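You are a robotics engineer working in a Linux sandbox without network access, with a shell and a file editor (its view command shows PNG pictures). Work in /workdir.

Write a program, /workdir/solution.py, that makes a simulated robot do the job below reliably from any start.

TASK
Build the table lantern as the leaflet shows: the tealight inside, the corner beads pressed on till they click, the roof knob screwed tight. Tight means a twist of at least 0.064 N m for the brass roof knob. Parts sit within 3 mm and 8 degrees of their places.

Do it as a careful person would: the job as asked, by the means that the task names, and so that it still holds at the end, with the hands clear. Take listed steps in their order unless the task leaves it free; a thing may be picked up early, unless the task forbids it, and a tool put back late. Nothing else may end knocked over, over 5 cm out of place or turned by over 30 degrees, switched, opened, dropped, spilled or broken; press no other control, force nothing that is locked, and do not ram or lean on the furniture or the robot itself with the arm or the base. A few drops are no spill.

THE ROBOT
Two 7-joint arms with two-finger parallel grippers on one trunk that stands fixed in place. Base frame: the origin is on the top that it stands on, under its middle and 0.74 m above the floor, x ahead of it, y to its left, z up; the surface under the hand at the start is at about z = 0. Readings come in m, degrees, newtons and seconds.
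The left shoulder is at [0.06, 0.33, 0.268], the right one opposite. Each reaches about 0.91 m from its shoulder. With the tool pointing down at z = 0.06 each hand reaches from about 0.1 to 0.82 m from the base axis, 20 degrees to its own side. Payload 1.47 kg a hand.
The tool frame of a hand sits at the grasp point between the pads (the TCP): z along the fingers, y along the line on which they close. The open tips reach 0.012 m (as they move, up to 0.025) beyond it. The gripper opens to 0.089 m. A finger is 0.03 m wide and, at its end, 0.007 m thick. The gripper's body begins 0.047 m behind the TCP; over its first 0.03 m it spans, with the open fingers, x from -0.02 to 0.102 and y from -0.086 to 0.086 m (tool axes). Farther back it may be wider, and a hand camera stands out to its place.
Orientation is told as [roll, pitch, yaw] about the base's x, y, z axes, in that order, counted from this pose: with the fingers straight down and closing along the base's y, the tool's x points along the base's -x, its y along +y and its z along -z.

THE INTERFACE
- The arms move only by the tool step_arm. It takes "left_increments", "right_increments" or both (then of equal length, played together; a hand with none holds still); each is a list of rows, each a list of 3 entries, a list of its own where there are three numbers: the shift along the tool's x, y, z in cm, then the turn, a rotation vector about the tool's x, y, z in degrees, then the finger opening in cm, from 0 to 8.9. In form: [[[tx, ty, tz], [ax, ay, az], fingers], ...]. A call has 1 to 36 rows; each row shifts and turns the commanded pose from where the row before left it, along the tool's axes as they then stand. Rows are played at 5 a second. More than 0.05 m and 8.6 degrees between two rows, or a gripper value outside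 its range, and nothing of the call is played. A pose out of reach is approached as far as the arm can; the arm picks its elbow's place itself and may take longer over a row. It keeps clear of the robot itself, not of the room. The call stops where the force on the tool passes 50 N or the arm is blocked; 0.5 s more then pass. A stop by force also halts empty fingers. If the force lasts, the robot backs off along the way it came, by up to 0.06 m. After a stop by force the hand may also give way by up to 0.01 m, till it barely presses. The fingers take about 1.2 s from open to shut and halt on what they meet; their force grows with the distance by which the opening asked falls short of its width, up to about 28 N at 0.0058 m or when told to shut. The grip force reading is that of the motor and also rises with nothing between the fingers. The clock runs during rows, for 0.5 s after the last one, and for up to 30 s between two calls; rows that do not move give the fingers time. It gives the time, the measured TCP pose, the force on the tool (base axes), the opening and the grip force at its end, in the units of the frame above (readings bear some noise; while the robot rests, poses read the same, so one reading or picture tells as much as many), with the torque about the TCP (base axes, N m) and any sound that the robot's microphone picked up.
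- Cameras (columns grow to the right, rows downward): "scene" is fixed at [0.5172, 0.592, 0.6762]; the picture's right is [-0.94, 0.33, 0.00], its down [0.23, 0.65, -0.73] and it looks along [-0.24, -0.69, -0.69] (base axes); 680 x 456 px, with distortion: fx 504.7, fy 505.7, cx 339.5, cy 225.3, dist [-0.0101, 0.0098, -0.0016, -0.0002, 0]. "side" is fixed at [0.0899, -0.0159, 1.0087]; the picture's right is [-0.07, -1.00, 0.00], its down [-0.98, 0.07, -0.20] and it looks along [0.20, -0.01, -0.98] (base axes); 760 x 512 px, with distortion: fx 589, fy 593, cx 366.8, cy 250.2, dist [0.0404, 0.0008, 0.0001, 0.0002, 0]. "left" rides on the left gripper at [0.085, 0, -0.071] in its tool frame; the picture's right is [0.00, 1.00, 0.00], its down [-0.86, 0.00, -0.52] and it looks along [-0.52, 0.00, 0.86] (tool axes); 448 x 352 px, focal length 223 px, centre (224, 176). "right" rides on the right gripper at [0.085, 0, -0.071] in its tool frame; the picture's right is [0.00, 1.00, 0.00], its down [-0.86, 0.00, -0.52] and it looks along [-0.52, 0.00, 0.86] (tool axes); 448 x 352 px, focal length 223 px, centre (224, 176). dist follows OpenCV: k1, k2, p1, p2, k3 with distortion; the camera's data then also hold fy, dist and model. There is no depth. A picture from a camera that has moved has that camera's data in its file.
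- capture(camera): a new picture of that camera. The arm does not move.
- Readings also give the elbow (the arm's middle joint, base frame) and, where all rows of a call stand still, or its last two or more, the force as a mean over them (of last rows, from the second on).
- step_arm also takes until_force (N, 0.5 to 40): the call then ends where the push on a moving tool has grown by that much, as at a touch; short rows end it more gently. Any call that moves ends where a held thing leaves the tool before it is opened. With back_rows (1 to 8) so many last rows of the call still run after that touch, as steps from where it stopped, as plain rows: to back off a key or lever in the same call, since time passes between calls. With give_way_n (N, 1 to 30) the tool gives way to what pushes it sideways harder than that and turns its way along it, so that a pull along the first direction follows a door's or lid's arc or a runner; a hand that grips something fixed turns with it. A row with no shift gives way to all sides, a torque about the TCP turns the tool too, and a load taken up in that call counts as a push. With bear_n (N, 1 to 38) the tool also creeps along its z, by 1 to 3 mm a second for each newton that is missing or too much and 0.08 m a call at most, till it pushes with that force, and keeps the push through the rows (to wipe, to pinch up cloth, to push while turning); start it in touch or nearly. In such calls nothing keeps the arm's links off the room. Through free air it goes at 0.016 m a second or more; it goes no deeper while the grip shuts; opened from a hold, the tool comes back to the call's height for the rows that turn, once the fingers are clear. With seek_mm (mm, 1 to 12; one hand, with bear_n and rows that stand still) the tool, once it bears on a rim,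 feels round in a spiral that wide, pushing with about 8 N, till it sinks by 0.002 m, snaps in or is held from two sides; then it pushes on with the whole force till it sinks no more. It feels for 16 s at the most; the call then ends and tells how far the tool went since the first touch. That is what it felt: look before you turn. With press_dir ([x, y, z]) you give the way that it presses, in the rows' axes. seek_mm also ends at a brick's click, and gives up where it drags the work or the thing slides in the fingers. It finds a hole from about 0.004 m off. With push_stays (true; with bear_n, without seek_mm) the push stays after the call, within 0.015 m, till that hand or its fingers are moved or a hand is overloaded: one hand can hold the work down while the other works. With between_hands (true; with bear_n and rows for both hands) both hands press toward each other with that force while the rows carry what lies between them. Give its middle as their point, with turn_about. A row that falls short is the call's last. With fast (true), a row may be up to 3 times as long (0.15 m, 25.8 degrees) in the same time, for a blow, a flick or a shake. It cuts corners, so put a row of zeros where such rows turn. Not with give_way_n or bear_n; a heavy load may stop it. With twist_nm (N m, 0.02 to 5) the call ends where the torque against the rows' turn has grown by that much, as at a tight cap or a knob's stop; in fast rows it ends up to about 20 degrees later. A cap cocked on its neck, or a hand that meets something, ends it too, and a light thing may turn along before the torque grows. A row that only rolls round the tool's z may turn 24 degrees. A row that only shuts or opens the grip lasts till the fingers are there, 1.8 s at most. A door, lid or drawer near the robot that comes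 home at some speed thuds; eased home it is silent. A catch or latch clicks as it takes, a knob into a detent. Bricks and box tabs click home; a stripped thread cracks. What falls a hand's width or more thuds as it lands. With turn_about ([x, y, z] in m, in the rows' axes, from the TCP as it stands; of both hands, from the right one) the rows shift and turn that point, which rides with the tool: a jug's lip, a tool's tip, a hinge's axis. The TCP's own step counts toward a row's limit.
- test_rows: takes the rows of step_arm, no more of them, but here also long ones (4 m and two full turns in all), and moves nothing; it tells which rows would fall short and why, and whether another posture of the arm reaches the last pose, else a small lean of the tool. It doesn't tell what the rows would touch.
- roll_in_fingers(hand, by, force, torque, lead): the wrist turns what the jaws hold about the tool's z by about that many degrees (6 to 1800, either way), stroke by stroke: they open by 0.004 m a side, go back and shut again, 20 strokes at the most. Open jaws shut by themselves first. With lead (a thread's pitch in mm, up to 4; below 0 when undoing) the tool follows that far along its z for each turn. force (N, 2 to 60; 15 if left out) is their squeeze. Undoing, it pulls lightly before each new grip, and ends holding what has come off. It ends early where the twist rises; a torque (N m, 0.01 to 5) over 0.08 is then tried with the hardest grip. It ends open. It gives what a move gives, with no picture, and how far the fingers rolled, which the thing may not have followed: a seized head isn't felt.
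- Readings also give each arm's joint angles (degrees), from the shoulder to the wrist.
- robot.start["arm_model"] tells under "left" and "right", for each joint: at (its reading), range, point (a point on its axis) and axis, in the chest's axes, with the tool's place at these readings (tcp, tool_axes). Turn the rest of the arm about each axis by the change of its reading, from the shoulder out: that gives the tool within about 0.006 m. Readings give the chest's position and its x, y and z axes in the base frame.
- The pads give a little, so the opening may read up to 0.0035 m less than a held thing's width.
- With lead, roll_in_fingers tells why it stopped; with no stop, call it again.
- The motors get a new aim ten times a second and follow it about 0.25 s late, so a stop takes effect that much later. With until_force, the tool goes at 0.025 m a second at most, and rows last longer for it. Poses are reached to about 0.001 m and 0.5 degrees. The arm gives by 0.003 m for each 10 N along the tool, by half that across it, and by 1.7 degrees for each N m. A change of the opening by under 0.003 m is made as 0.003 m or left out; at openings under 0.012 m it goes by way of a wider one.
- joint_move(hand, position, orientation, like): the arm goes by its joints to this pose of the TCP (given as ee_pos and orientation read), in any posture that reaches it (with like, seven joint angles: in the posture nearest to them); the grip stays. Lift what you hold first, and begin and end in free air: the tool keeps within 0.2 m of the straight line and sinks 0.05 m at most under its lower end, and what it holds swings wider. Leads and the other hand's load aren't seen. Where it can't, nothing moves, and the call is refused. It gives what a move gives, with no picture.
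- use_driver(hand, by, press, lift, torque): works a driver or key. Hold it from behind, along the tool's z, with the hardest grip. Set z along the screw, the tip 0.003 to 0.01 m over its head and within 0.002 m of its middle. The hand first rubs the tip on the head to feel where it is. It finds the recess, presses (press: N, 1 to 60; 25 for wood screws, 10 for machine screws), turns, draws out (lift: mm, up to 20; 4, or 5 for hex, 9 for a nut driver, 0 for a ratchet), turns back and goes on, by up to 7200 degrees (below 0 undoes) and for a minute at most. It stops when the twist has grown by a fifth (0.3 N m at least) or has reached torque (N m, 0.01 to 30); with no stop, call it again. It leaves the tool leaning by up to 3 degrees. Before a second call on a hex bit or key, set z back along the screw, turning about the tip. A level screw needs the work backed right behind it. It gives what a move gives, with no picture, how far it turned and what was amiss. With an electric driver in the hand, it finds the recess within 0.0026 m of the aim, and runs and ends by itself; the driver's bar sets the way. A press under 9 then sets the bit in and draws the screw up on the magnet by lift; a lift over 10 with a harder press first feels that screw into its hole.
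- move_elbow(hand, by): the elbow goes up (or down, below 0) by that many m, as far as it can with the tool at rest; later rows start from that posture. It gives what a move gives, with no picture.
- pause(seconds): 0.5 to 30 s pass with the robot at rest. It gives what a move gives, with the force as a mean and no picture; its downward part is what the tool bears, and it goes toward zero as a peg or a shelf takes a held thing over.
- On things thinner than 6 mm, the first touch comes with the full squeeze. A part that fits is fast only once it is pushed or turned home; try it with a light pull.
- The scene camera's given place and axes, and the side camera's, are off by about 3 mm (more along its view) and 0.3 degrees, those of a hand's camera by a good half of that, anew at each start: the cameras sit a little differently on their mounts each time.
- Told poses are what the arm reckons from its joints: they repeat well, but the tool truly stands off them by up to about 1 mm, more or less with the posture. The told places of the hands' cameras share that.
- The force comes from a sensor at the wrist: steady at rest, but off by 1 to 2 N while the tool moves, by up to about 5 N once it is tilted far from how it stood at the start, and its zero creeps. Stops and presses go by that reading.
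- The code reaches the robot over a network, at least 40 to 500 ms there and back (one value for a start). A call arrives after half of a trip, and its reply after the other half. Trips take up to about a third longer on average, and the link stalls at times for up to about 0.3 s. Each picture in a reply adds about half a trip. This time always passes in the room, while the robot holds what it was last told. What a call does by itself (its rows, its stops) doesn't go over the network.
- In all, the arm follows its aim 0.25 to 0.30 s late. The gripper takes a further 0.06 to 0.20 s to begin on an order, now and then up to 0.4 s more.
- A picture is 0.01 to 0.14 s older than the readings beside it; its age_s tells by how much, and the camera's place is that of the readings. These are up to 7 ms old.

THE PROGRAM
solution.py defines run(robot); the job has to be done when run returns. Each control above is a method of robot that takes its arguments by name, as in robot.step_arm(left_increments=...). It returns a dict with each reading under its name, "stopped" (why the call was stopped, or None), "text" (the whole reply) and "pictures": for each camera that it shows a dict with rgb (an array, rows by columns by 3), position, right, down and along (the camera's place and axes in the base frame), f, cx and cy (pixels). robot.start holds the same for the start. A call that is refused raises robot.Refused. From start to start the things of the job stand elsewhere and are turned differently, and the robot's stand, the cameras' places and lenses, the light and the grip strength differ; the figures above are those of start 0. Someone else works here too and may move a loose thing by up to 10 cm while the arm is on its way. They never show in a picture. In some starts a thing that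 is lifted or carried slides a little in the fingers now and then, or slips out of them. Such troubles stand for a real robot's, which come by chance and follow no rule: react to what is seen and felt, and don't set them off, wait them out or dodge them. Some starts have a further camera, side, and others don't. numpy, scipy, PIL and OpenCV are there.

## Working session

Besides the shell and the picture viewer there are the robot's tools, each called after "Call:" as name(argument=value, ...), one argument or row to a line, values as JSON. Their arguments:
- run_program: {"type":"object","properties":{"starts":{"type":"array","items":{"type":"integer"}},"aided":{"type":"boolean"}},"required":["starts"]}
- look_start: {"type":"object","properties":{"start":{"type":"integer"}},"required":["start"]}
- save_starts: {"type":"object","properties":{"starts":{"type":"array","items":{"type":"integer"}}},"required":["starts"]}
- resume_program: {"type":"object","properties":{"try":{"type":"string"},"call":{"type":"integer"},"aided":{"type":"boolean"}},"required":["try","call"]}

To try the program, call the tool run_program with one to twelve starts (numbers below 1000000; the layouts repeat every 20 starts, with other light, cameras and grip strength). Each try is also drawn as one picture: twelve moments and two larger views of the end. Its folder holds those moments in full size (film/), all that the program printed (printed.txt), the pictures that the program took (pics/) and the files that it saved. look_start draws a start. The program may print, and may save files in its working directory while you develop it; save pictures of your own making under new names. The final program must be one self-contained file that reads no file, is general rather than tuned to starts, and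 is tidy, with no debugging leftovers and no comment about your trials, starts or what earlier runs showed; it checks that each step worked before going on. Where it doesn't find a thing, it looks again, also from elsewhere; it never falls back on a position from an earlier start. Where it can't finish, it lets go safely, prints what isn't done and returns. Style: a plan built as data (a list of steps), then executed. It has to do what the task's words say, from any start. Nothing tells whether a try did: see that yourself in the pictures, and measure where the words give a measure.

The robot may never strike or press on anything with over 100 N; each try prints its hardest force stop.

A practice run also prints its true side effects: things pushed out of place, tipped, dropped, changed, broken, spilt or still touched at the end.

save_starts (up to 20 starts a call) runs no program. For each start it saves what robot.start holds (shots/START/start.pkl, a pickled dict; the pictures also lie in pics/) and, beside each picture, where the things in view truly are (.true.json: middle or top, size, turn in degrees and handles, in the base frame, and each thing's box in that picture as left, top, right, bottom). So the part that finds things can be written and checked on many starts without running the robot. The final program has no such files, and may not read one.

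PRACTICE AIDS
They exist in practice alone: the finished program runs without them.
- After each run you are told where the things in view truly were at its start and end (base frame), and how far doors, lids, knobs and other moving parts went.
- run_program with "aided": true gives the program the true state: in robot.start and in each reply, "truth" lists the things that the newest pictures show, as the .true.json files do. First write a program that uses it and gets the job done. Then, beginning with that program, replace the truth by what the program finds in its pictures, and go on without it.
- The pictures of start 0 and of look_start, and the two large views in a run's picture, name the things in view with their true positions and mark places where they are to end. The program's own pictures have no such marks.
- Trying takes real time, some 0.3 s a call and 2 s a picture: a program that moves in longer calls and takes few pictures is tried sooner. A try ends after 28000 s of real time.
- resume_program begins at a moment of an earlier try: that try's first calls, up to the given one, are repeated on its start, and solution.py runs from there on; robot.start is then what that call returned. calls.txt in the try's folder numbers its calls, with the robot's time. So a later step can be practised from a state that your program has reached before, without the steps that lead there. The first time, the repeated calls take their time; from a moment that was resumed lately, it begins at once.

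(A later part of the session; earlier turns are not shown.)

```bash
cd /workdir && cat src/a_base.py src/b_hand.py
```

```text
"""Builds the table lantern as its leaflet shows.

Lengths are in millimetres and angles in degrees, in the robot's base frame.
"""
import contextlib
import copy
import functools
import itertools
from collections.abc import Callable
from dataclasses import dataclass, replace

import cv2
import numpy as np
from scipy.spatial.transform import Rotation

# ---------------------------------------------------------------- geometry

UP = np.array([0.0, 0.0, 1.0])
TOOL_DOWN = np.diag([-1.0, 1.0, -1.0])


class Trouble(Exception):
    """A step did not work out as planned."""


class Missing(Trouble):
    """A part is not where it was."""

    def __init__(self, part):
        super().__init__(f"the {part.kind.name} is not where it was")
        self.part = part


class Crowded(Trouble):
    """No hand can get at any of some parts."""

    def __init__(self, parts):
        super().__init__(f"the {parts[0].kind.name} is out of reach")
        self.parts = parts


class GiveUp(Trouble):
    """Trying again will not help."""


def vec(*values):
    return np.array(values, float)


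def norm(v):
    return float(np.linalg.norm(v))


def least(options):
    """The option whose first entry, its cost, is the least."""
    return min(options, key=lambda option: option[0])


def lattice(xs, ys, zs):
    return np.stack(np.meshgrid(xs, ys, zs), -1).reshape(-1, 3).astype(float)


def rot(turn):
    """The rotation matrix of a rotation vector."""
    return cv2.Rodrigues(np.radians(np.asarray(turn, float)))[0]


def turn_of(R):
    """The rotation vector of a rotation matrix that turns by less than half a turn."""
    sine = vec(R[2, 1] - R[1, 2], R[0, 2] - R[2, 0], R[1, 0] - R[0, 1]) / 2
    return sine / max(norm(sine), 1e-12) * np.degrees(np.arctan2(norm(sine), (np.trace(R) - 1) / 2))


def rz(angle):
    c, s = np.cos(np.radians(angle)), np.sin(np.radians(angle))
    return np.array([[c, -s, 0], [s, c, 0], [0, 0, 1]])


def heading(v):
    return float(np.degrees(np.arctan2(v[1], v[0])))


def wrap(angle, period=360):
    return (angle + period / 2) % period - period / 2


class Pose:
    """A place p and axes R; a @ b chains two poses."""

    def __init__(self, p=(0, 0, 0), R=None):
        self.p = np.array(p, float)
        self.R = np.eye(3) if R is None else R

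    def __matmul__(self, other):
        return Pose(self.at(other.p), self.R @ other.R)

    def at(self, points):
        return np.asarray(points, float) @ self.R.T + self.p

    def inverse(self):
        return Pose(-self.R.T @ self.p, self.R.T)

    def shifted(self, by):
        return Pose(self.p + by, self.R)

    def at_height(self, z):
        return Pose((self.p[0], self.p[1], z), self.R)

    def nudged(self, six):
        """Shifted along and turned about its own axes."""
        return self @ Pose(six[:3], rot(six[3:]))

    def near(self, other, shift, turn):
        cosine = (np.trace(self.R.T @ other.R) - 1) / 2
        return norm(self.p - other.p) <= shift and cosine >= np.cos(np.radians(turn))

    @property
    def yaw(self):
        return heading(self.R[:, 1]) - 90

    @property
    def lean(self):
        return np.degrees(np.arccos(np.clip(self.R[2, 2], -1, 1)))


def upright(x, y, z=0.0, yaw=0.0):
    return Pose((x, y, z), rz(yaw))


def tool_down(x, y, z, yaw):
    return Pose((x, y, z), rz(yaw) @ TOOL_DOWN)


# A solid is an array of boxes; each box is its middle, its three axes and its half sizes.

def box(xs, ys, zs):
    ends = np.array([xs, ys, zs], float)
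    return np.vstack([ends.mean(1), np.eye(3), abs(ends[:, 1] - ends[:, 0]) / 2])[None]


def column(radius, zs):
    slab = box((-.97 * radius, .97 * radius), (-.45 * radius, .45 * radius), zs)
    return around(slab, 4, 45)


def placed(rows, pose):
    """Boxes or edges taken to a pose: the first row is a point, all but the last are directions."""
    rows = rows.copy()
    rows[:, :-1] = rows[:, :-1] @ pose.R.T
    rows[:, 0] += pose.p
    return rows


def around(rows, count=4, step=90):
    return np.concatenate([placed(rows, upright(0, 0, 0, step * k)) for k in range(count)])


def points_in(block, steps):
    return block[0] + (steps * block[4]) @ block[1:4]


def corners(block):
    return points_in(block, lattice((-1, 1), (-1, 1), (-1, 1)))


def heights(solid):
    """How low and how high each box reaches."""
    reach = (abs(solid[:, 1:4, 2]) * solid[:, 4]).sum(1)
    return solid[:, 0, 2] - reach, solid[:, 0, 2] + reach


def gap(solid, other):
    """The gap between two solids, below zero where they overlap."""
    a, b = np.broadcast_arrays(solid[:, None], other[None])
    ways = np.cross(a[:, :, 1:4, None], b[:, :, None, 1:4]).reshape(*a.shape[:2], 9, 3)
    ways = np.concatenate([a[:, :, 1:4], b[:, :, 1:4], ways], 2)
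    length = np.linalg.norm(ways, axis=3)
    apart = abs(ways @ (b - a)[:, :, 0, :, None])
    for c in (a, b):
        apart -= abs(ways @ c[:, :, 1:4].swapaxes(2, 3)) @ c[:, :, 4, :, None]
    return np.where(length > .01, apart[..., 0] / np.maximum(length, .01), -np.inf).max(2).min(initial=np.inf)


def grown(solid, by):
    solid = solid.copy()
    solid[:, 4] += by
    return solid


def inside(points, solid):
    local = np.einsum("bij,pbj->pbi", solid[:, 1:4], points[:, None] - solid[:, 0])
    return (abs(local) < solid[:, 4]).all(2).any(1)


def hidden(points, eye, solid):
    """Which points the solid hides from the eye."""
    axes, half = solid[:, 1:4], solid[:, 4]
    start = np.einsum("bij,bj->bi", axes, eye - solid[:, 0])
    way = np.einsum("bij,pj->pbi", axes, points - eye) + 1e-9
    a, b = (-half - start) / way, (half - start) / way
    enter, leave = np.minimum(a, b).max(2), np.maximum(a, b).min(2)
    short_of_point = 1 - 3 / np.linalg.norm(points - eye, axis=1)[:, None]
    return ((enter < leave) & (leave > 0) & (enter < short_of_point)).any(1)


# ---------------------------------------------------------------- the hands

OPEN, PAD, CAMERA = 88.9, 18.0, vec(85, 0, -71)
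ROW_SHIFT, ROW_TURN, MOST_ROWS = 48.0, 8.3, 36
SCATTER, TRUST = vec(.7, .7, .7, .4, .4, .4), vec(.25, .25, .25, .08, .08, .08)
SHOULDER_Z, TOOL_LENGTH, WRIST_OFFSET, SPAN = 268.0, 247.0, 76.0, (114.0, 641.0)


def tilt_of(tool):
    return 180 - tool.lean


def tip_reach(opening):
    """How far the finger tips reach beyond the TCP; they swing forward as they close."""
    return np.sqrt(55.0 ** 2 - ((opening - 18) / 2) ** 2) - 30


def fingers(opening):
    tip, half = tip_reach(opening), opening / 2
    return around(np.concatenate([box((-16, 16), (half, half + 7.5), (tip - 22, tip)),
                                  box((-16, 16), (half, half + 14), (tip - 42, tip - 22)),
                                  box((-18, 18), (max(half - 8, .7 * half), half + 28), (tip - 58, tip - 42)),
                                  box((-18, 18), (.6 * half, .25 * opening + 65), (-85, tip - 58))]), 2, 180)


def gripper(opening):
    """The gripper with its camera as a solid in the tool's frame."""
    return np.concatenate([fingers(opening),
                           box((-24, 24), (-52, 52), (-85, -47)),
                           box((-36, 36), (-55, 55), (-130, -85)),
                           box((-45, 45), (-55, 55), (-300, -130)),
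                           box((-62, -35), (-18, 18), (-122, -80)),
                           box((68, 103), (-20, 20), (-110, -58))])


@functools.cache
def hull(opening):
    """Points just outside the gripper's corners."""
    return np.concatenate([corners(block) for block in grown(gripper(opening), 4)])


class Hand:
    """One arm with its gripper and camera. Its aim is the pose that was last commanded."""

    def __init__(self, robot, side):
        self.robot, self.side = robot, side
        self.sign = 1 if side == "left" else -1
        self.shoulder = vec(60, 330 * self.sign, SHOULDER_Z)
        self.mount, self.heard, self.held = np.zeros(6), "", None
        self.barred = []    # poses that have turned out to be beyond it
        self.read(robot.start)
        self.aim, self.grip = self.pose, min(self.width, OPEN)

    def read(self, reply):
        roll, pitch, yaw = reply[self.side + "_orientation"]
        self.pose = Pose(1000 * np.array(reply[self.side + "_ee_pos"]),
                         rz(yaw) @ rot((0, pitch, 0)) @ rot((roll, 0, 0)) @ TOOL_DOWN)
        self.width = 1000 * reply[self.side + "_width"]
        self.twist = reply[self.side + "_ft_torque"][2]
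        self.joints = reply[self.side + "_joint angles"]
        self.elbow = 1000 * np.array(reply[self.side + "_elbow"])
        self.heard += str(reply.get("heard", ""))
        self.reply = reply

    def wrist(self, pose):
        """The angle of the last joint at a pose, with the elbow straight up."""
        return wrap(self.sign * (pose.yaw - heading(pose.p - self.shoulder)) - 180)

    def over(self, place, height, wrist, radii=(220, 600)):
        """The tool pointing down over a place, or as near as is comfortable, with the last joint at an angle."""
        out = place - self.shoulder
        yaw = heading(out) + self.sign * (wrist + 180)
        return self.from_polar(np.clip(norm(out[:2]), *radii), heading(out), 0, yaw, 0, 0, 0).at_height(height)

    def margin(self, pose):
        """How far a pose lies within the arm's reach."""
        axis = pose.R[:, 2]
        out = pose.p - TOOL_LENGTH * axis - self.shoulder
        across = out - axis * (out @ axis)
        span = norm(out - WRIST_OFFSET * across / norm(across))
        beside_shoulder = norm((pose.p - 200 * axis - self.shoulder)[:2])
        return min(span - SPAN[0], SPAN[1] - span, beside_shoulder - 172)

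    def polar(self, pose, wrist):
        """A pose as numbers that blend into a path round the shoulder, short of the wrist's stop."""
        out = pose.p - self.shoulder
        yaw = heading(out) + self.sign * (wrist + 180)
        return np.r_[norm(out[:2]), heading(out), out[2], yaw, turn_of(rz(-yaw) @ pose.R @ TOOL_DOWN)]

    def from_polar(self, radius, bearing, height, yaw, *tilt):
        return Pose(self.shoulder + rz(bearing) @ (radius, 0, height), rz(yaw) @ rot(tilt) @ TOOL_DOWN)

    def path(self, way, shift=ROW_SHIFT):
        """The poses, one to a row, that lead from the aim through those of a way."""
        wrist = self.joints[6] + wrap(self.wrist(self.aim) - self.joints[6])
        a, poses = self.polar(self.aim, wrist), []
        for pose in way:
            turn = wrap(self.wrist(pose) - wrist)
            wrist = wrist + turn if abs(turn) < 20 else self.wrist(pose)
            b = self.polar(pose, wrist)
            length = norm((b - a)[:3] * (1, np.radians(max(a[0], b[0])), 1))
            count = int(np.ceil(max(1, length / shift, (abs(b[3] - a[3]) + norm((b - a)[4:])) / ROW_TURN)))
            poses += [self.from_polar(*c) for c in np.linspace(a, b, count + 1)[1:]]
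            a = b
        return poses

    def rows(self, poses):
        steps = [a.inverse() @ b for a, b in zip([self.aim] + poses, poses)]
        return [[(step.p / 10).tolist(), np.round(turn_of(step.R), 6).tolist(), self.grip / 10] for step in steps]

    def reaches(self, way):
        poses = self.path(way)
        rows = self.rows(poses[::-1 - len(poses) // MOST_ROWS][::-1])
        return "every row is in reach" in self.robot.test_rows(**{self.side + "_increments": rows})["text"]

    def move(self, *way, grip=None, shift=ROW_SHIFT, rest=0, **options):
        """Goes through the poses; gives why the arm stopped early, or None."""
        self.grip = self.grip if grip is None else float(np.clip(grip, 0, OPEN))
        poses = self.path(way or [self.aim], shift)
        poses += poses[-1:] * rest
        if "until_force" in options:    # a tilted tool feels its own weight as it moves
            options["until_force"] += tilt_of(self.aim) / 6
        rows, stopped = self.rows(poses), None
        while rows and not stopped:
            self.read(self.robot.step_arm(**{self.side + "_increments": rows[:MOST_ROWS]}, **options))
            rows, stopped = rows[MOST_ROWS:], self.reply["stopped"]
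        aim = poses[-1]
        if stopped:
            aim = min(self.path(way or [self.aim], .3), key=lambda pose: norm(pose.p - self.pose.p))
        if aim.near(self.pose, 10, 10):
            miss = aim.inverse() @ self.pose
            miss = np.r_[miss.p, turn_of(miss.R)]
            self.aim = aim.nudged(miss - np.clip(miss, -SCATTER, SCATTER) * (1 - TRUST * bool(way)))
        else:
            self.aim = self.pose
        return stopped

    def do(self, control, **arguments):
        """Uses one of the robot's own controls on this hand; gives why it stopped."""
        self.read(getattr(self.robot, control)(hand=self.side, **arguments))
        self.aim = self.pose
        return self.reply["stopped"]

    def look(self):
        return View(self, self.robot.capture(camera=self.side)["pictures"][self.side])
```

```bash
cd /workdir && cat src/f_bench.py
```

```text
# ---------------------------------------------------------------- what is where

TRAVEL, LOOKOUT = 260.0, 380.0
ARM_FOOT = np.concatenate([column(64, (0, 12)), column(56, (0, 330)), box((-135, 0), (-30, 30), (0, 45))])
WALL = box((730, 760), (-900, 900), (0, 900))
FIXTURES = np.concatenate([box((-300, 900), (-900, 900), (-20, 0)), WALL, column(50, (0, 70)),
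                           box((-110, 60), (-28, 28), (70, 105)), box((-120, 25), (-22, 22), (105, 500)),
                           placed(ARM_FOOT, upright(60, 330)), placed(ARM_FOOT, upright(60, -330))])
SHOULDERS = np.concatenate([placed(column(100, (0, 400)), upright(60, y)) for y in (330, -330)])


def standing(kind, pose):
    return upright(*pose.p[:2], kind.rest, pose.yaw if kind.symmetry else 0)


class Bench:
    """The parts on the table, and the lantern with what is built into it, in its own frame."""

    def __init__(self):
        self.views, self.loose, self.homes, self.lantern = [], [], {}, None
        self.built = [Part(BASE, Pose())]

    def solid(self, without=None):
        lantern = [placed(solid_of(self.built), self.lantern)] if self.lantern else []
        return np.concatenate([FIXTURES, solid_of([part for part in self.loose if part is not without])] + lantern)

    def lantern_edges(self, eye):
        edges = edges_of([part for part in self.built if part.kind in (BASE, POST, FRAME)], self.built)(eye)
        return edges[~hidden(edges[:, 0], eye, grown(solid_of(self.built), -.6))]

    def find(self, kind, views, count=1, enough=.3):
        """The likeliest parts of a kind in the pictures, apart from the things that are known."""
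        known, found = grown(self.solid()[1:], 3), []
        for pose, likeness in candidates(kind, views, count + 10):
            if not inside(pose.at([(0, 0, 5)]), known).any() and len(found) < count + 3:
                pose, share = max((fit(kind.edges_in_rack, pose.nudged((0, 0, 0, *turn)), [view],
                                       (4, 4, 0, kind.lean, 0, 5)) for view in views for turn in kind.stances),
                                  key=lambda result: result[1])
                found.append((likeness * share, Part(kind, standing(kind, pose))))
        found.sort(key=lambda result: -result[0])
        return [part for score, part in found[:count] if score > enough]

    def implied(self):
        """What comes with the things that are known: the posts on their rack, the boards under panels and frame."""
        panels = [part.pose for part in self.loose if part.kind.motif]
        if len(panels) == 4:
            middle = np.mean([pose.p for pose in panels], 0)
            yield Part(SLOTS, upright(*middle[:2], 0, heading(np.linalg.svd([pose.p - middle for pose in panels])[2][0])))
        for part in self.loose:
            if part.kind is RACK:
                yield from (Part(POST, part.pose @ Pose(peg)) for peg in PEGS)
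            elif part.kind is FRAME:
                yield Part(STAND, part.pose.at_height(0) @ upright(0, 0, 0, rail_turn(self.views, part.pose)))

    def bears(self, part):
        """Whether a part could rest where it is: on the table or on things of this job, and not sunk into any."""
        things = self.solid()[len(FIXTURES):]
        height = heights(part.solid)[0].min()
        borne = height < 5 + np.ptp(part.kind.body) / 12 or gap(part.solid, things) < 15
        return borne and inside(part.pose.at(part.kind.body), grown(self.solid(), -2)).mean() < .1

    def locate(self, kind, views, enough, seats, *guesses):
        """The likeliest part of a kind that may lie anywhere and any way round, or in one of the seats; or None."""
        known, best, seats = self.solid()[1:], None, [self.lantern @ seat for seat in seats]
        guesses = [*seats, *guesses, *(part.pose for part in self.find(kind, views, enough=.2))]
        plain = [(guess.nudged((0, 0, 0, *turn)), (4, 4, 1, kind.lean, .3, 5), .15)
                 for guess in guesses if guess.lean < 8 for turn in kind.stances]
        tumbled = [(kind.turned(kind.turned(guess, turn), (180 * (guess.lean > 90), 0, 0)), (4, 4, 4, 5, 5, 5), 0)
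                   for guess in (*guesses, *tumbles(kind, views, grown(known, 2), 5)) for turn in kind.alike]
        for guess, spread, bonus in plain + tumbled:
            seeing = [view for view in views if view.sees(guess.at(kind.filling), grown(known, -2)).mean() > .4]
            if len(seeing) > len(views) // 4:
                spread = vec(*spread) * np.repeat((1, kind.symmetry > 0), 3)
                pose, share = fit(kind.edges_at(guess), guess, seeing, spread, (6, 4, 3, 2, 1.5), grown(known, -.6))
                merit = share * (1 + bonus) * min(1, .3 + colouring(kind, pose, seeing, grown(known, -2)))
                if merit > enough and (any(norm(pose.p - seat.p) < 4 for seat in seats) or self.bears(Part(kind, pose))):
                    best, enough = as_it_lies(kind, pose, seeing), merit
        return best

    def cluttered(self, points):
        """Which points no survey picture shows against bare felt."""
        return ~np.any([view.shows(points, "felt")[0] for view in self.views], 0)

    def clutter(self, tool, opening, below):
        """How many corners of the gripper, of those below a height, are not over bare felt."""
        points = tool.at(hull(opening))
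        return self.cluttered(points[points[:, 2] < below]).sum()

    def free_spots(self):
        """Places on the bare felt, the roomiest first."""
        spots = lattice(np.arange(200, 480, 20), np.arange(-520, 280, 20), 0)
        known, room = self.solid()[1:], np.zeros(len(spots))
        for radius in range(10, 100, 10):
            points = (spots[:, None] + on_ring(radius, 3)).reshape(-1, 3)
            free = ~(self.cluttered(points) | inside(points, grown(known, 5))).reshape(len(spots), -1).any(1)
            room[free & (room == radius - 10)] = radius
        return [(spots[k], room[k]) for k in np.argsort(-room, kind="stable")]


# ---------------------------------------------------------------- choosing grips

RAILS = 1.3    # the gap between finger tips that roll a ball, in its radii
MEETING_HEIGHT = 230.0
MEETING_PLACES = lattice((280, 400), (-130, 0, 130), MEETING_HEIGHT)


def twins(kind, pose):
    """The poses in which a part looks the same as in this one."""
    return [pose @ upright(0, 0, 0, turn) for turn in range(0, 360, kind.symmetry or 30)]


def holds(part, grip):
    """The poses of the tool, in a part's frame, in which it can hold the part without touching what that lies on."""
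    lies = part.pose.p[2] < MEETING_HEIGHT - 40
    down = -np.sign(part.pose.R[2]) * (np.arange(3) == np.argmax(abs(part.pose.R[2]))) * lies
    ends = np.concatenate([corners(block) for block in fingers(grip.width)])
    for tilt, twin, turn in itertools.product(grip.tilts, twins(part.kind, Pose()), grip.turns):
        aside = 8 + .75 * grip.inset
        rise = (16 - aside) * np.sin(np.radians(abs(tilt))) + grip.inset * np.cos(np.radians(tilt))
        lean = Pose(R=rot((0, tilt, 0))) @ Pose((aside * np.sign(tilt), 0, grip.inset - tip_reach(grip.width)))
        hold = twin @ tool_down(*grip.tips, turn).shifted(rise * UP) @ lean
        yield hold.shifted(down * min(0, 1 + max(part.kind.body @ down) - max(hold.at(ends) @ down)))
        if grip.under and part.pose.p[2] > grip.under + 4:
            yield hold.shifted(-grip.under * UP)


def nearest_hold(part, grip, tool):
    seen = part.pose.inverse() @ tool
    return max(holds(part, grip), key=lambda hold: np.sum(seen.R * hold.R) - norm(seen.p - hold.p) / 1000)


def way_out(tool):
    """The steepest way along the pads, in which the fingers go to a part and draw it out."""
    way = UP - tool.R[2, 1] * tool.R[:, 1]
    return way / norm(way)


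def room_for(tool, solid, obstacles):
    """The gap between a solid that rides on the tool and the obstacles that rise beside it."""
    solid = placed(solid, tool)
    near = np.linalg.norm((obstacles[:, 0] - tool.p)[:, :2], axis=1) < 230 + np.linalg.norm(obstacles[:, 4], axis=1)
    return gap(solid, obstacles[near & (heights(obstacles)[1] > heights(solid)[0].min() + 3)])


def effort(hand, tool, opening, obstacles):
    """How awkward it is to come down from the height of travel to a pose; infinite if it can't be done."""
    margin = min(hand.margin(tool), hand.margin(tool.at_height(TRAVEL)))
    wrist = hand.wrist(tool)
    if margin < 0 or abs(wrist) > 152 or tilt_of(tool) > 63 or any(tool.near(pose, 25, 8) for pose in hand.barred):
        return np.inf
    room = room_for(tool, gripper(opening), np.concatenate([obstacles, SHOULDERS]))
    if room < 2.5 or heights(placed(gripper(opening)[len(fingers(opening)):], tool))[0].min() < 14:
        return np.inf
    from_other_arm = norm((tool.p - hand.shoulder * (1, -1, 1))[:2])
    return (.015 * max(0, 50 - margin) ** 2 + .4 * max(0, 14 - room) ** 2 + max(0, 250 - from_other_arm)
            + .2 * max(0, abs(wrist) - 120) + .02 * abs(wrist - hand.joints[6]))


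def best_seating(hand, kind, hold, seat, obstacles):
    """The least effort with which a hand can bring a part to its seat, and the tool's pose there."""
    return least((effort(hand, twin @ hold, kind.grip.opening, obstacles), twin @ hold) for twin in twins(kind, seat))


def best_meeting(bench, giver, taker, load, seat):
    """The effort, and the poses of both tools, with which a part best changes hands so that it can be fitted."""
    kind, obstacles, options = load.kind, bench.solid(), [(np.inf, None, None)]
    given, body = load.pose.inverse(), gripper(load.grip.opening)
    for hold in holds(Part(kind, Pose()), replace(kind.grip, tilts=(0,))):
        if gap(placed(gripper(kind.grip.opening), hold), placed(body, given)) > 4:
            onward = min(best_seating(taker, kind, hold, seat, obstacles)[0], np.inf if kind.motif else 300)
            apart = np.cross(UP, given.R[:, 2]) / norm(given.R[:2, 2]) * tilt_of(given)
            for place, yaw, share in itertools.product(MEETING_PLACES, range(0, 360, 20), (.35, .5)):
                pose = Pose(place, rz(yaw) @ rot(share * apart))
                give, take = pose @ given, pose @ hold
                if giver.sign * (take.R - give.R)[1, 2] > .8 * norm((take.R - give.R)[:, 2]):
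                    cost = effort(giver, give, load.grip.opening, obstacles) + effort(taker, take, kind.grip.opening, obstacles)
                    options.append((cost + onward + max(0, 130 - norm((place - bench.lantern.p)[:2])) / 4, give, take))
    return least(options)


def pick_options(bench, hands, part, grips):
    """Effort, hand, grip and hold for each way to pick a part up, the easiest first."""
    obstacles, options = bench.solid(without=part), []
    for grip, (rank, hand) in itertools.product(grips, enumerate(hands)):
        for hold in holds(part, grip):
            tool = part.pose @ hold
            cost = effort(hand, tool, grip.opening, obstacles)
            if cost < np.inf:
                cost += .5 * bench.clutter(tool, grip.opening, 200) + 1.5 * tilt_of(tool) + 12 * rank
                cost += 1.5 * grip.under * hold.p[2] + 60 * hidden(tool.at([(0, 0, PAD)]), tool.at(CAMERA), obstacles[1:])[0]
                options.append((cost, hand, grip, hold))
    return sorted(options, key=lambda option: option[0])


def best_carry(bench, hands, part, seat):
    """Effort, hand, grip and hold with which a part best goes straight to its seat."""
    obstacles, best = bench.solid(without=part), (np.inf,)
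    for cost, hand, grip, hold in pick_options(bench, hands, part, [part.kind.grip] * (part.hole is None))[:40]:
        if cost < best[0]:
            best = least([best, (cost + best_seating(hand, part.kind, hold, seat, obstacles)[0], hand, grip, hold)])
    return best


def best_relay(bench, hands, part, seat=None):
    """Effort, hand, grip and hold with which a part is best picked up, to be put down or handed over."""
    kind, best = part.kind, (np.inf,)
    grips = [replace(kind.grip, tilts=TILTS), *kind.spares]
    if kind.radius:
        grips.append(replace(kind.grip, opening=kind.grip.width + 9, turns=(0, 6, 12, 18, 24), tilts=(0, 10, -10)))
    for cost, hand, grip, hold in pick_options(bench, hands, part, grips)[:12]:
        if seat and grip in kind.spares and cost < best[0]:
            taker = next(other for other in hands if other is not hand)
            cost += min(best_meeting(bench, hand, taker, Load(kind, hold.inverse(), grip=grip), seat)[0], 500)
        best = least([best, (cost, hand, grip, hold)])
    return best


def handier_end(bench, hands, post):
    """Either end of a lying post can count as its top; gives the pose in which it is easier to pick up."""
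    others = copy.copy(bench)
    others.loose = [part for part in bench.loose if part is not post]
    return min(post.pose, POST.turned(post.pose, (180, 0, 0)), key=lambda pose: best_relay(others, hands, Part(POST, pose))[0])


def seat_effort(bench, hands, kind, seat, without):
    """The least effort with which any hand in any hold can bring a part to a seat in the lantern."""
    part, obstacles = Part(kind, bench.lantern @ seat), bench.solid(without)
    return min(effort(hand, part.pose @ hold, kind.grip.opening, obstacles)
               for hold in holds(part, kind.grip) for hand in hands)


def best_stroke(bench, hand, part):
    """Where the finger tips start and end that roll a ball till its hole is underneath; None if there is no room."""
    radius, obstacles, strokes = part.kind.radius, bench.solid(without=part), []
    above_middle = radius * np.sqrt(1 - RAILS ** 2 / 4)
    for bearing in range(0, 360, 15):
        ahead, across = rz(bearing).T[:2]
        angle = np.arctan2(part.hole @ ahead, -part.hole[2]) % (2 * np.pi)
        track = part.pose.p + np.linspace(radius + 6, (angle + 2) * radius, 6)[:, None] * ahead + 3 * UP
        if angle < 3.4 and abs(part.hole @ across) < .16 and not inside(track, grown(obstacles[1:], radius)).any():
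            start = part.pose.p - angle * above_middle / 2 * ahead + (radius + above_middle + tip_reach(RAILS * radius)) * UP
            end = start + angle * (radius + above_middle) * ahead
            for yaw in (bearing, bearing + 180):
                tools = [tool_down(*place, yaw) for place in (start, end)]
                cost = sum(effort(hand, tool, RAILS * radius, obstacles) for tool in tools)
                strokes.append((cost + 150 * abs(part.hole @ across) + 4 * bench.cluttered(track).sum(), tools))
    _, tools = least([(np.inf, None)] + strokes)
    return tools if part.pose.p[2] < 5 else None


def clearing_shift(bench, hands, parts, seat):
    """The shift of the lantern over bare felt after which one of the parts best gets to a seat, or None."""
    trial, options = copy.copy(bench), [(np.inf, None)]
    others, stand = grown(np.concatenate([FIXTURES[1:], solid_of(bench.loose)]), 3), bench.solid()[1:]
    for distance, bearing in itertools.product((30, 60, 100), range(0, 360, 30)):
        shift = rz(bearing) @ (distance, 0, 0)
        swept = np.vstack([bench.lantern.at(on_square(72, 3, 8)) + share * shift for share in (.3, .6, 1)])
        if not inside(swept, others).any() and bench.cluttered(swept[~inside(swept, grown(stand, 25))]).sum() < 3:
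            trial.lantern = bench.lantern.shifted(shift)
            cramped = sum(max(0, 270 - norm((trial.lantern.p - hand.shoulder)[:2])) for hand in hands)
            options.append((min(best_relay(trial, hands, part)[0] for part in parts) + cramped + .4 * distance
                            + seat_effort(trial, hands, parts[0].kind, seat, parts[0]), shift))
    return least(options)[1]
```

```bash
cd /workdir && sed -n 1,340p src/g_job.py
```

```text
# ---------------------------------------------------------------- the work

HOVER, GENTLY, GUARD = 100.0, 4.0, 6.0
SURVEY = {"left": (130, -100), "right": (-20, -250, -480)}
NUDGES = ((0, 0), (0, 0), (.9, 0), (-.9, 0), (0, .9), (0, -.9), (0, 0))
TIGHT = .064


class Job:
    """The robot at the bench. One hand works while the other waits at its side."""

    def __init__(self, robot):
        self.hands = [Hand(robot, side) for side in ("right", "left")]
        self.bench = Bench()

    @property
    def hand(self):
        return self.hands[0]

    @property
    def held(self):
        return self.hand.held

    # ------------------------------------------------ moving

    def go(self, *way, **options):
        """Moves all the way; the last stretch gets a second try, as the arm drifts and feels touches that are none."""
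        hand = self.hand
        stopped = hand.move(*way, **options)
        if way and (stopped and "until_force" in options or not stopped and not hand.pose.near(way[-1], 3, 1.5)):
            self.check_grip()
            stopped = hand.move(way[-1], **options)
        self.check_grip()
        if stopped or (way and not hand.pose.near(way[-1], 4, 2)):
            raise Trouble(stopped or "the arm fell short")

    def check_grip(self):
        if self.held and self.hand.width < self.held.grip.width - 2:
            raise Trouble(f"the {self.held.kind.name} has left the fingers")

    def aloft(self, pose):
        """A pose raised to the height of travel; a load goes no higher than it needs to clear the lantern."""
        height = TRAVEL
        if self.held:
            hanging = pose.p[2] - heights(placed(self.held.solid, pose))[0].min()
            height = heights(solid_of(self.bench.built))[1].max() + 22 + max(hanging, tip_reach(0))
        return pose.at_height(max(pose.p[2], height))

    def route(self, goal):
        """The way up, across and round the shoulder to a pose over the goal; a slim load goes round the open lantern."""
        hand, obstacles, lantern = self.hand, self.bench.solid(), self.bench.lantern
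        load = np.concatenate([gripper(hand.grip), solid_of([self.held] if self.held else [])])
        start, end = self.aloft(hand.aim), self.aloft(goal)
        a, b = (hand.polar(pose, hand.wrist(pose)) for pose in (start, end))
        bearing, height = np.clip((a[1] + b[1]) / 2, -50, 50), max(a[2], b[2])
        middle = [hand.from_polar(min((a[0] + b[0]) / 2, 380), bearing, height, c[3] + bearing - c[1], *c[4:])
                  for c in (a, (a + b) / 2, b)]
        ways = [[start, end]] * int(abs(a[1] - b[1]) < 40) + [[start, middle[1], end], [start, middle[0], middle[2], end]]
        slim = self.held and self.held.grip.width <= POST.grip.width
        if slim:
            sides = [hand.from_polar(norm(out[:2]), heading(out), height, b[3] + heading(out) - b[1], *b[4:])
                     for out in lantern.at(on_ring(140, 0, 8)) - hand.shoulder]
            sides = [side for side in sides if effort(hand, side, hand.grip, obstacles) < 15]
            ways += [[*way[:-1], side, end] for way in ways[:2] for side in sides]

        def merit(way):
            poses = [pose for pose in hand.path(way, 24) if pose.p[2] >= min(start.p[2], end.p[2]) - 1]
            over = sum(max(0, 110 - norm((pose.p - lantern.p)[:2])) for pose in poses) if slim else 0
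            return min([20] + [room_for(pose, load, obstacles) for pose in poses]) - over / 40 - len(poses) / 20

        return max(ways, key=merit)

    def reaches(self, goal):
        """Asks the robot whether the hand can get to a pose; if not, it is left out of all plans."""
        if not self.hand.reaches(self.route(goal) + [goal]):
            self.hand.barred.append(goal)
        return goal not in self.hand.barred

    def travel(self, goal, grip=None):
        """Goes to a pose, and down to it with care."""
        hand, grip = self.hand, None if self.held else grip
        if not hand.aim.at_height(0).near(goal.at_height(0), 15, 10):
            start, *way = self.route(goal)
            self.go(start)
            self.go(*way, grip=grip)
            if hand.elbow[2] < 400 and hand.margin(way[-1]) > 60:
                hand.do("move_elbow", by=.3)
                self.go(way[-1])
        self.go(goal, grip=grip, **({"until_force": GUARD} if goal.p[2] < hand.aim.p[2] - 1 else {}))

    def rise(self):
        """Goes up to the height of travel, by a step aside where the other arm is in the way."""
        hand = self.hand
        top, aside = hand.aim.at_height(max(hand.aim.p[2], TRAVEL)), vec(25, 25 * hand.sign, 0)
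        hand.move(top, until_force=25)
        if hand.pose.p[2] < top.p[2] - 10:
            hand.move(hand.aim.shifted(aside), top.shifted(aside), until_force=GUARD)

    def park(self):
        self.travel(tool_down(140, 640 * self.hand.sign, LOOKOUT, 160 * self.hand.sign))

    def use(self, hand):
        if hand is not self.hand:
            self.park()
            self.hands.reverse()

    # ------------------------------------------------ looking

    def look_from(self, pose):
        """A picture from a pose, or from as near to it as the hand gets."""
        with contextlib.suppress(Trouble):
            self.travel(pose, OPEN)
        return self.hand.look()

    def survey(self, variant=0):
        """Pictures of the whole table; each variant is taken from other places."""
        x, turn = ((320, 0), (230, 30), (400, -30))[variant]
        views = []
        for hand in list(self.hands):
            self.use(hand)
            views += [self.look_from(tool_down(x, y, LOOKOUT, (90 + turn) * hand.sign)) for y in SURVEY[hand.side]]
        self.bench.views = views
        return views

    def look_over(self, place):
        """Pictures of a place from high above, from two sides."""
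        for wrist in (-60, 60):
            yield self.look_from(self.hand.over(place, 308, wrist))

    def outlooks(self, last_seen=None):
        """Sets of pictures: round where a thing was last seen, then of the whole table from ever other places."""
        if last_seen is not None:
            yield list(self.look_over(last_seen))
        for variant in (1, 2, 0):
            yield self.survey(variant)

    def look_round(self, part):
        """Close pictures of a part from all sides, by the hand that has most of them in reach."""
        bench, middle = self.bench, part.pose.at(part.kind.middle)
        obstacles, top = np.concatenate([bench.solid(), part.solid]), heights(part.solid)[1].max()
        offsets = ((60, 75), (60, 120), (0, 120), (-60, 120), (0, 200))[not part.kind.radius:]

        def places(hand):
            for wrist in (-130, -45, 45, 130):
                over = hand.over(middle, top, wrist, radii=(0, np.inf))
                poses = [over.nudged((back, 0, -height, 0, 0, 0)) for back, height in offsets]
                yield [pose for pose in poses
                       if effort(hand, pose, OPEN, obstacles) < 60 and not bench.clutter(pose, OPEN, 115)]

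        self.use(max(self.hands, key=lambda hand: sum(min(len(poses), 2) for poses in places(hand))))
        for poses in places(self.hand):
            if pose := next(filter(self.reaches, poses), None):
                yield self.look_from(pose)

    def search_stock(self, kind):
        """Looks from other places for a thing that the first survey has missed."""
        for views in self.outlooks():
            for part in self.bench.find(kind, views):
                return part
        raise GiveUp(f"the {kind.name} is nowhere to be seen")

    def search(self, kind, last_seen, seats=()):
        """Finds a part wherever it has got to, and makes sure of it from close by."""
        bench = self.bench
        for views in self.outlooks(last_seen):
            if part := bench.locate(kind, views, .35, seats):
                close = list(self.look_round(part))
                if part := bench.locate(kind, close if len(close) > 1 else views, .5, seats, part.pose):
                    return part
        raise GiveUp(f"the {kind.name} is nowhere to be seen")

    def search_lantern(self):
        """Finds the lantern anew, by its base or by its frame, not far from where it was."""
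        before = self.bench.lantern
        for views in self.outlooks(before.p):
            guesses = [upright(*pose.p[:2], 0, before.yaw + wrap(pose.yaw - before.yaw, 90))
                       for kind in (BASE, replace(FRAME, rest=POST_TOP)) for pose, _ in candidates(kind, views, 6)
                       if norm((pose.p - before.p)[:2]) < 220]
            with contextlib.suppress(Missing):
                return self.measure_lantern(views, guesses)
        raise GiveUp("the lantern is nowhere to be seen")

    def measure(self, part, view, doubt):
        """Puts a loose part's pose right from a close picture."""
        kind, askew, blinds = part.kind, part.pose.lean > 0, grown(self.bench.solid(without=part)[1:], -.6)
        edges = kind.edges_at(part.pose)
        shifts, turns = (0, -doubt, doubt) if doubt and not askew else (0,), kind.stances[:1 if askew else None]
        spread = (1, 1, 1, .5, .5, .5) if askew else (3, 3, .2, kind.lean, .3, 4)
        pose, share = max((fit(edges, part.pose.nudged((x, y, 0, *turn)), [view], spread, (5, 3, 2, 1.5), blinds)
                           for x in shifts for y in shifts for turn in turns), key=lambda result: result[1])
        if share < .4:
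            if hidden(part.pose.at(kind.body), view.camera.p, blinds).mean() > .6:
                return
            raise Missing(part)
        if kind is POST and pose.inverse().at(view.camera.p)[2] > 150:
            pose = pose @ upright(0, 0, 0, groove_turn(view, pose))
        part.pose = kind.levelled(pose) if askew else upright(*pose.p[:2], part.pose.p[2], pose.yaw if kind.symmetry else 0)

    def measure_lantern(self, views, guesses=(), mount_spread=0):
        bench = self.bench
        held = [Part(self.held.kind, self.hand.pose @ self.held.pose)] if self.held else []
        blinds = np.concatenate([FIXTURES[1:], solid_of(bench.loose), grown(solid_of(held), 1)])
        pose, share = max((fit(bench.lantern_edges, guess, views, (3, 3, .6, .15, .15, 2), reaches, blinds, mount_spread)
                           for guess in (standing(BASE, bench.lantern), *guesses)
                           for reaches in ((4, 3, 2, 1.5), (12, 8, 5, 3, 2, 1.5))), key=lambda result: result[1])
        if share < .5:
            raise Missing(bench.built[0])
        bench.lantern = pose

    def measure_held(self, view):
        """Finds how the part lies between the pads, where it may have slid down or swung since it was taken."""
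        kind, pads = self.held.kind, upright(*view.tool.at((0, 0, PAD)), view.tool.yaw)
        part = pads.inverse() @ view.tool @ self.held.taken

        def edges(eye):
            return placed(kind.edges_anywhere(part.inverse().at(eye)), part)

        spread = vec(.6, .4, 2, .2 * kind.swing, kind.swing, .25 * kind.swing)
        pads = fit(edges, pads, [view], spread * (0, 1, 0, 1, 0, 1), (2.5, 1.5))[0]
        samples = edges(pads.inverse().at(view.camera.p))
        slips = [vec(0, 0, -slide, 0, swing, 0) for slide in range(-3, int(self.held.grip.play) + 1)
                 for swing in np.unique(np.linspace(-3.5, 3.5, 15) * kind.swing)]
        slip = max(slips, key=lambda slip: view.agreement(placed(samples, pads.nudged(slip)))
                   - .003 * abs(slip).sum() - .02 * np.count_nonzero(slip))
        pose, share = fit(edges, pads.nudged(slip), [view], spread, (2.5, 2, 1.5))
        if share > .4:
            self.held.pose = view.tool.inverse() @ pose @ part

    def check_seat(self):
        """Looks whether the part that was built in last is in its place, if need be from high above as well."""
        bench, kind = self.bench, self.bench.built[-1].kind
        seat = bench.lantern @ bench.built[-1].pose
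        blinds = grown(placed(solid_of(bench.built[:-1]), bench.lantern), -.6)
        for view in itertools.chain([self.hand.look()], self.look_over(seat.p)):
            if fit(kind.edges_anywhere, seat, [view], (1, 1, .5, .3, .3, 1.5), blinds=blinds)[1] > .5:
                return
        bench.built.pop()
        raise Missing(Part(kind, seat))

    # ------------------------------------------------ handling

    def choose(self, step, parts):
        """Puts the hand to work that best fetches one of the parts, a fallen one first; gives it, the grip and the hold."""
        bench, hands, seat = self.bench, self.hands, self.bench.lantern @ step.seat
        for _ in range(40):
            options = []
            for part in parts:
                if part.kind is POST and part.pose.lean > 60:
                    part.pose = handier_end(bench, hands, part)
                cost, *way = best_carry(bench, hands, part, seat)
                relay = cost == np.inf or part.pose.lean > 60
                if relay and seat_effort(bench, hands, part.kind, step.seat, part) < np.inf:
                    cost, *way = best_relay(bench, hands, part, seat)
                options += [((part.pose.lean == 0, relay, cost), part, *way)] if cost < np.inf else []
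            if not options:
                break
            (_, relay, _), part, hand, grip, hold = least(options)
            self.use(hand)
            goal = best_seating(hand, part.kind, hold, seat, bench.solid(without=part))[1]
            if self.reaches(part.pose @ hold) and (relay or self.reaches(goal)):
                return part, grip, hold
        raise Crowded(parts)

    def make_room(self, step, parts):
        """Slides the lantern aside, by a rod or a part of it, till a part and its seat are within reach."""
        bench, options = self.bench, []
        self.survey()
        shift = clearing_shift(bench, self.hands, parts, step.seat)
        others = np.concatenate([FIXTURES, solid_of(bench.loose)])
        for handle in [part for part in bench.built if part.kind.symmetry and shift is not None]:
            for hand, hold in itertools.product(self.hands, holds(handle, replace(handle.kind.grip, tilts=(0,)))):
                tool, opening = bench.lantern @ handle.pose @ hold, handle.kind.grip.opening
                cost = (effort(hand, tool, opening, bench.solid()) + effort(hand, tool.shifted(shift), opening, others)
                        + 20 * abs(tool.R[:, 0] @ shift) / norm(shift))
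                options += [(cost, hand, opening, handle.pose @ hold)] if cost < np.inf else []
        if not options:
            raise GiveUp("moving the lantern does not bring it within reach")
        _, hand, opening, hold = least(options)
        self.use(hand)
        self.travel((bench.lantern @ hold).shifted(70 * UP), opening)
        self.measure_lantern([hand.look()])
        self.go(bench.lantern @ hold, until_force=GENTLY)
        self.go(grip=0)
        start = hand.pose
        hand.move(hand.aim.shifted(shift), until_force=15)
        bench.lantern = bench.lantern.shifted((hand.pose.p - start.p) * (1, 1, 0))
        self.go(grip=opening)
        self.go(hand.aim.shifted(70 * UP), until_force=GUARD)
        self.measure_lantern([hand.look()])

    def retrieve(self, kind, last_seen=None, seats=()):
        """Finds a part anew. A ball whose hole shows is rolled under the finger tips, as between two rails."""
        part = self.search(kind, last_seen, seats)
        for _ in range(5):
            if part.hole is None or not (stroke := best_stroke(self.bench, self.hand, part)):
                break
            hand, (start, end) = self.hand, stroke
            self.travel(start.shifted(15 * UP), RAILS * kind.radius)
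            hand.move(start.shifted(-4 * UP), until_force=GENTLY, shift=4.5)
            start = hand.pose.shifted(-1.3 * UP)
            hand.move(start, end.at_height(start.p[2]), until_force=15, shift=4)
            self.go(hand.aim.shifted(30 * UP))
            part = self.search(kind, (start.p + end.p) / 2)
        self.bench.loose.append(part)

    def take(self, step):
        """Picks up a part for the step; tells whether it did, as a ball that sits on its pin is only gripped."""
        bench, kind = self.bench, step.kind
        if not any(part.kind is kind for part in bench.loose):
            self.retrieve(kind)
        parts = [part for part in bench.loose if part.kind is kind]
        for _ in range(4):
            part, grip, hold = self.choose(step, parts)
            parts, tool = [part], part.pose @ hold
            self.hover(part, grip, tool)
            if tool.near(part.pose @ hold, 12, 8):
                break
        self.grasp(part, grip, tool)
        bench.loose.remove(part)
        bench.homes.setdefault(kind, standing(kind, part.pose))
        if kind.radius and self.held.ready and norm(part.pose.p - bench.lantern.at(step.seat.p)) < 6:
            return False
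        self.go(self.hand.aim.shifted(25 * way_out(tool)), until_force=20)
        self.go(self.aloft(self.hand.aim))
        return True

    @contextlib.contextmanager
    def heading_for(self, tool):
        """If the hand meets something on its way to a pose, that pose is left out of all plans."""
        self.hand.barred.append(tool)
        yield
        self.hand.barred.remove(tool)

    def hover(self, part, grip, tool):
        with self.heading_for(tool):
            self.travel(tool.shifted(HOVER * way_out(tool)), grip.opening)
        self.measure(part, self.hand.look(), doubt=4)
```

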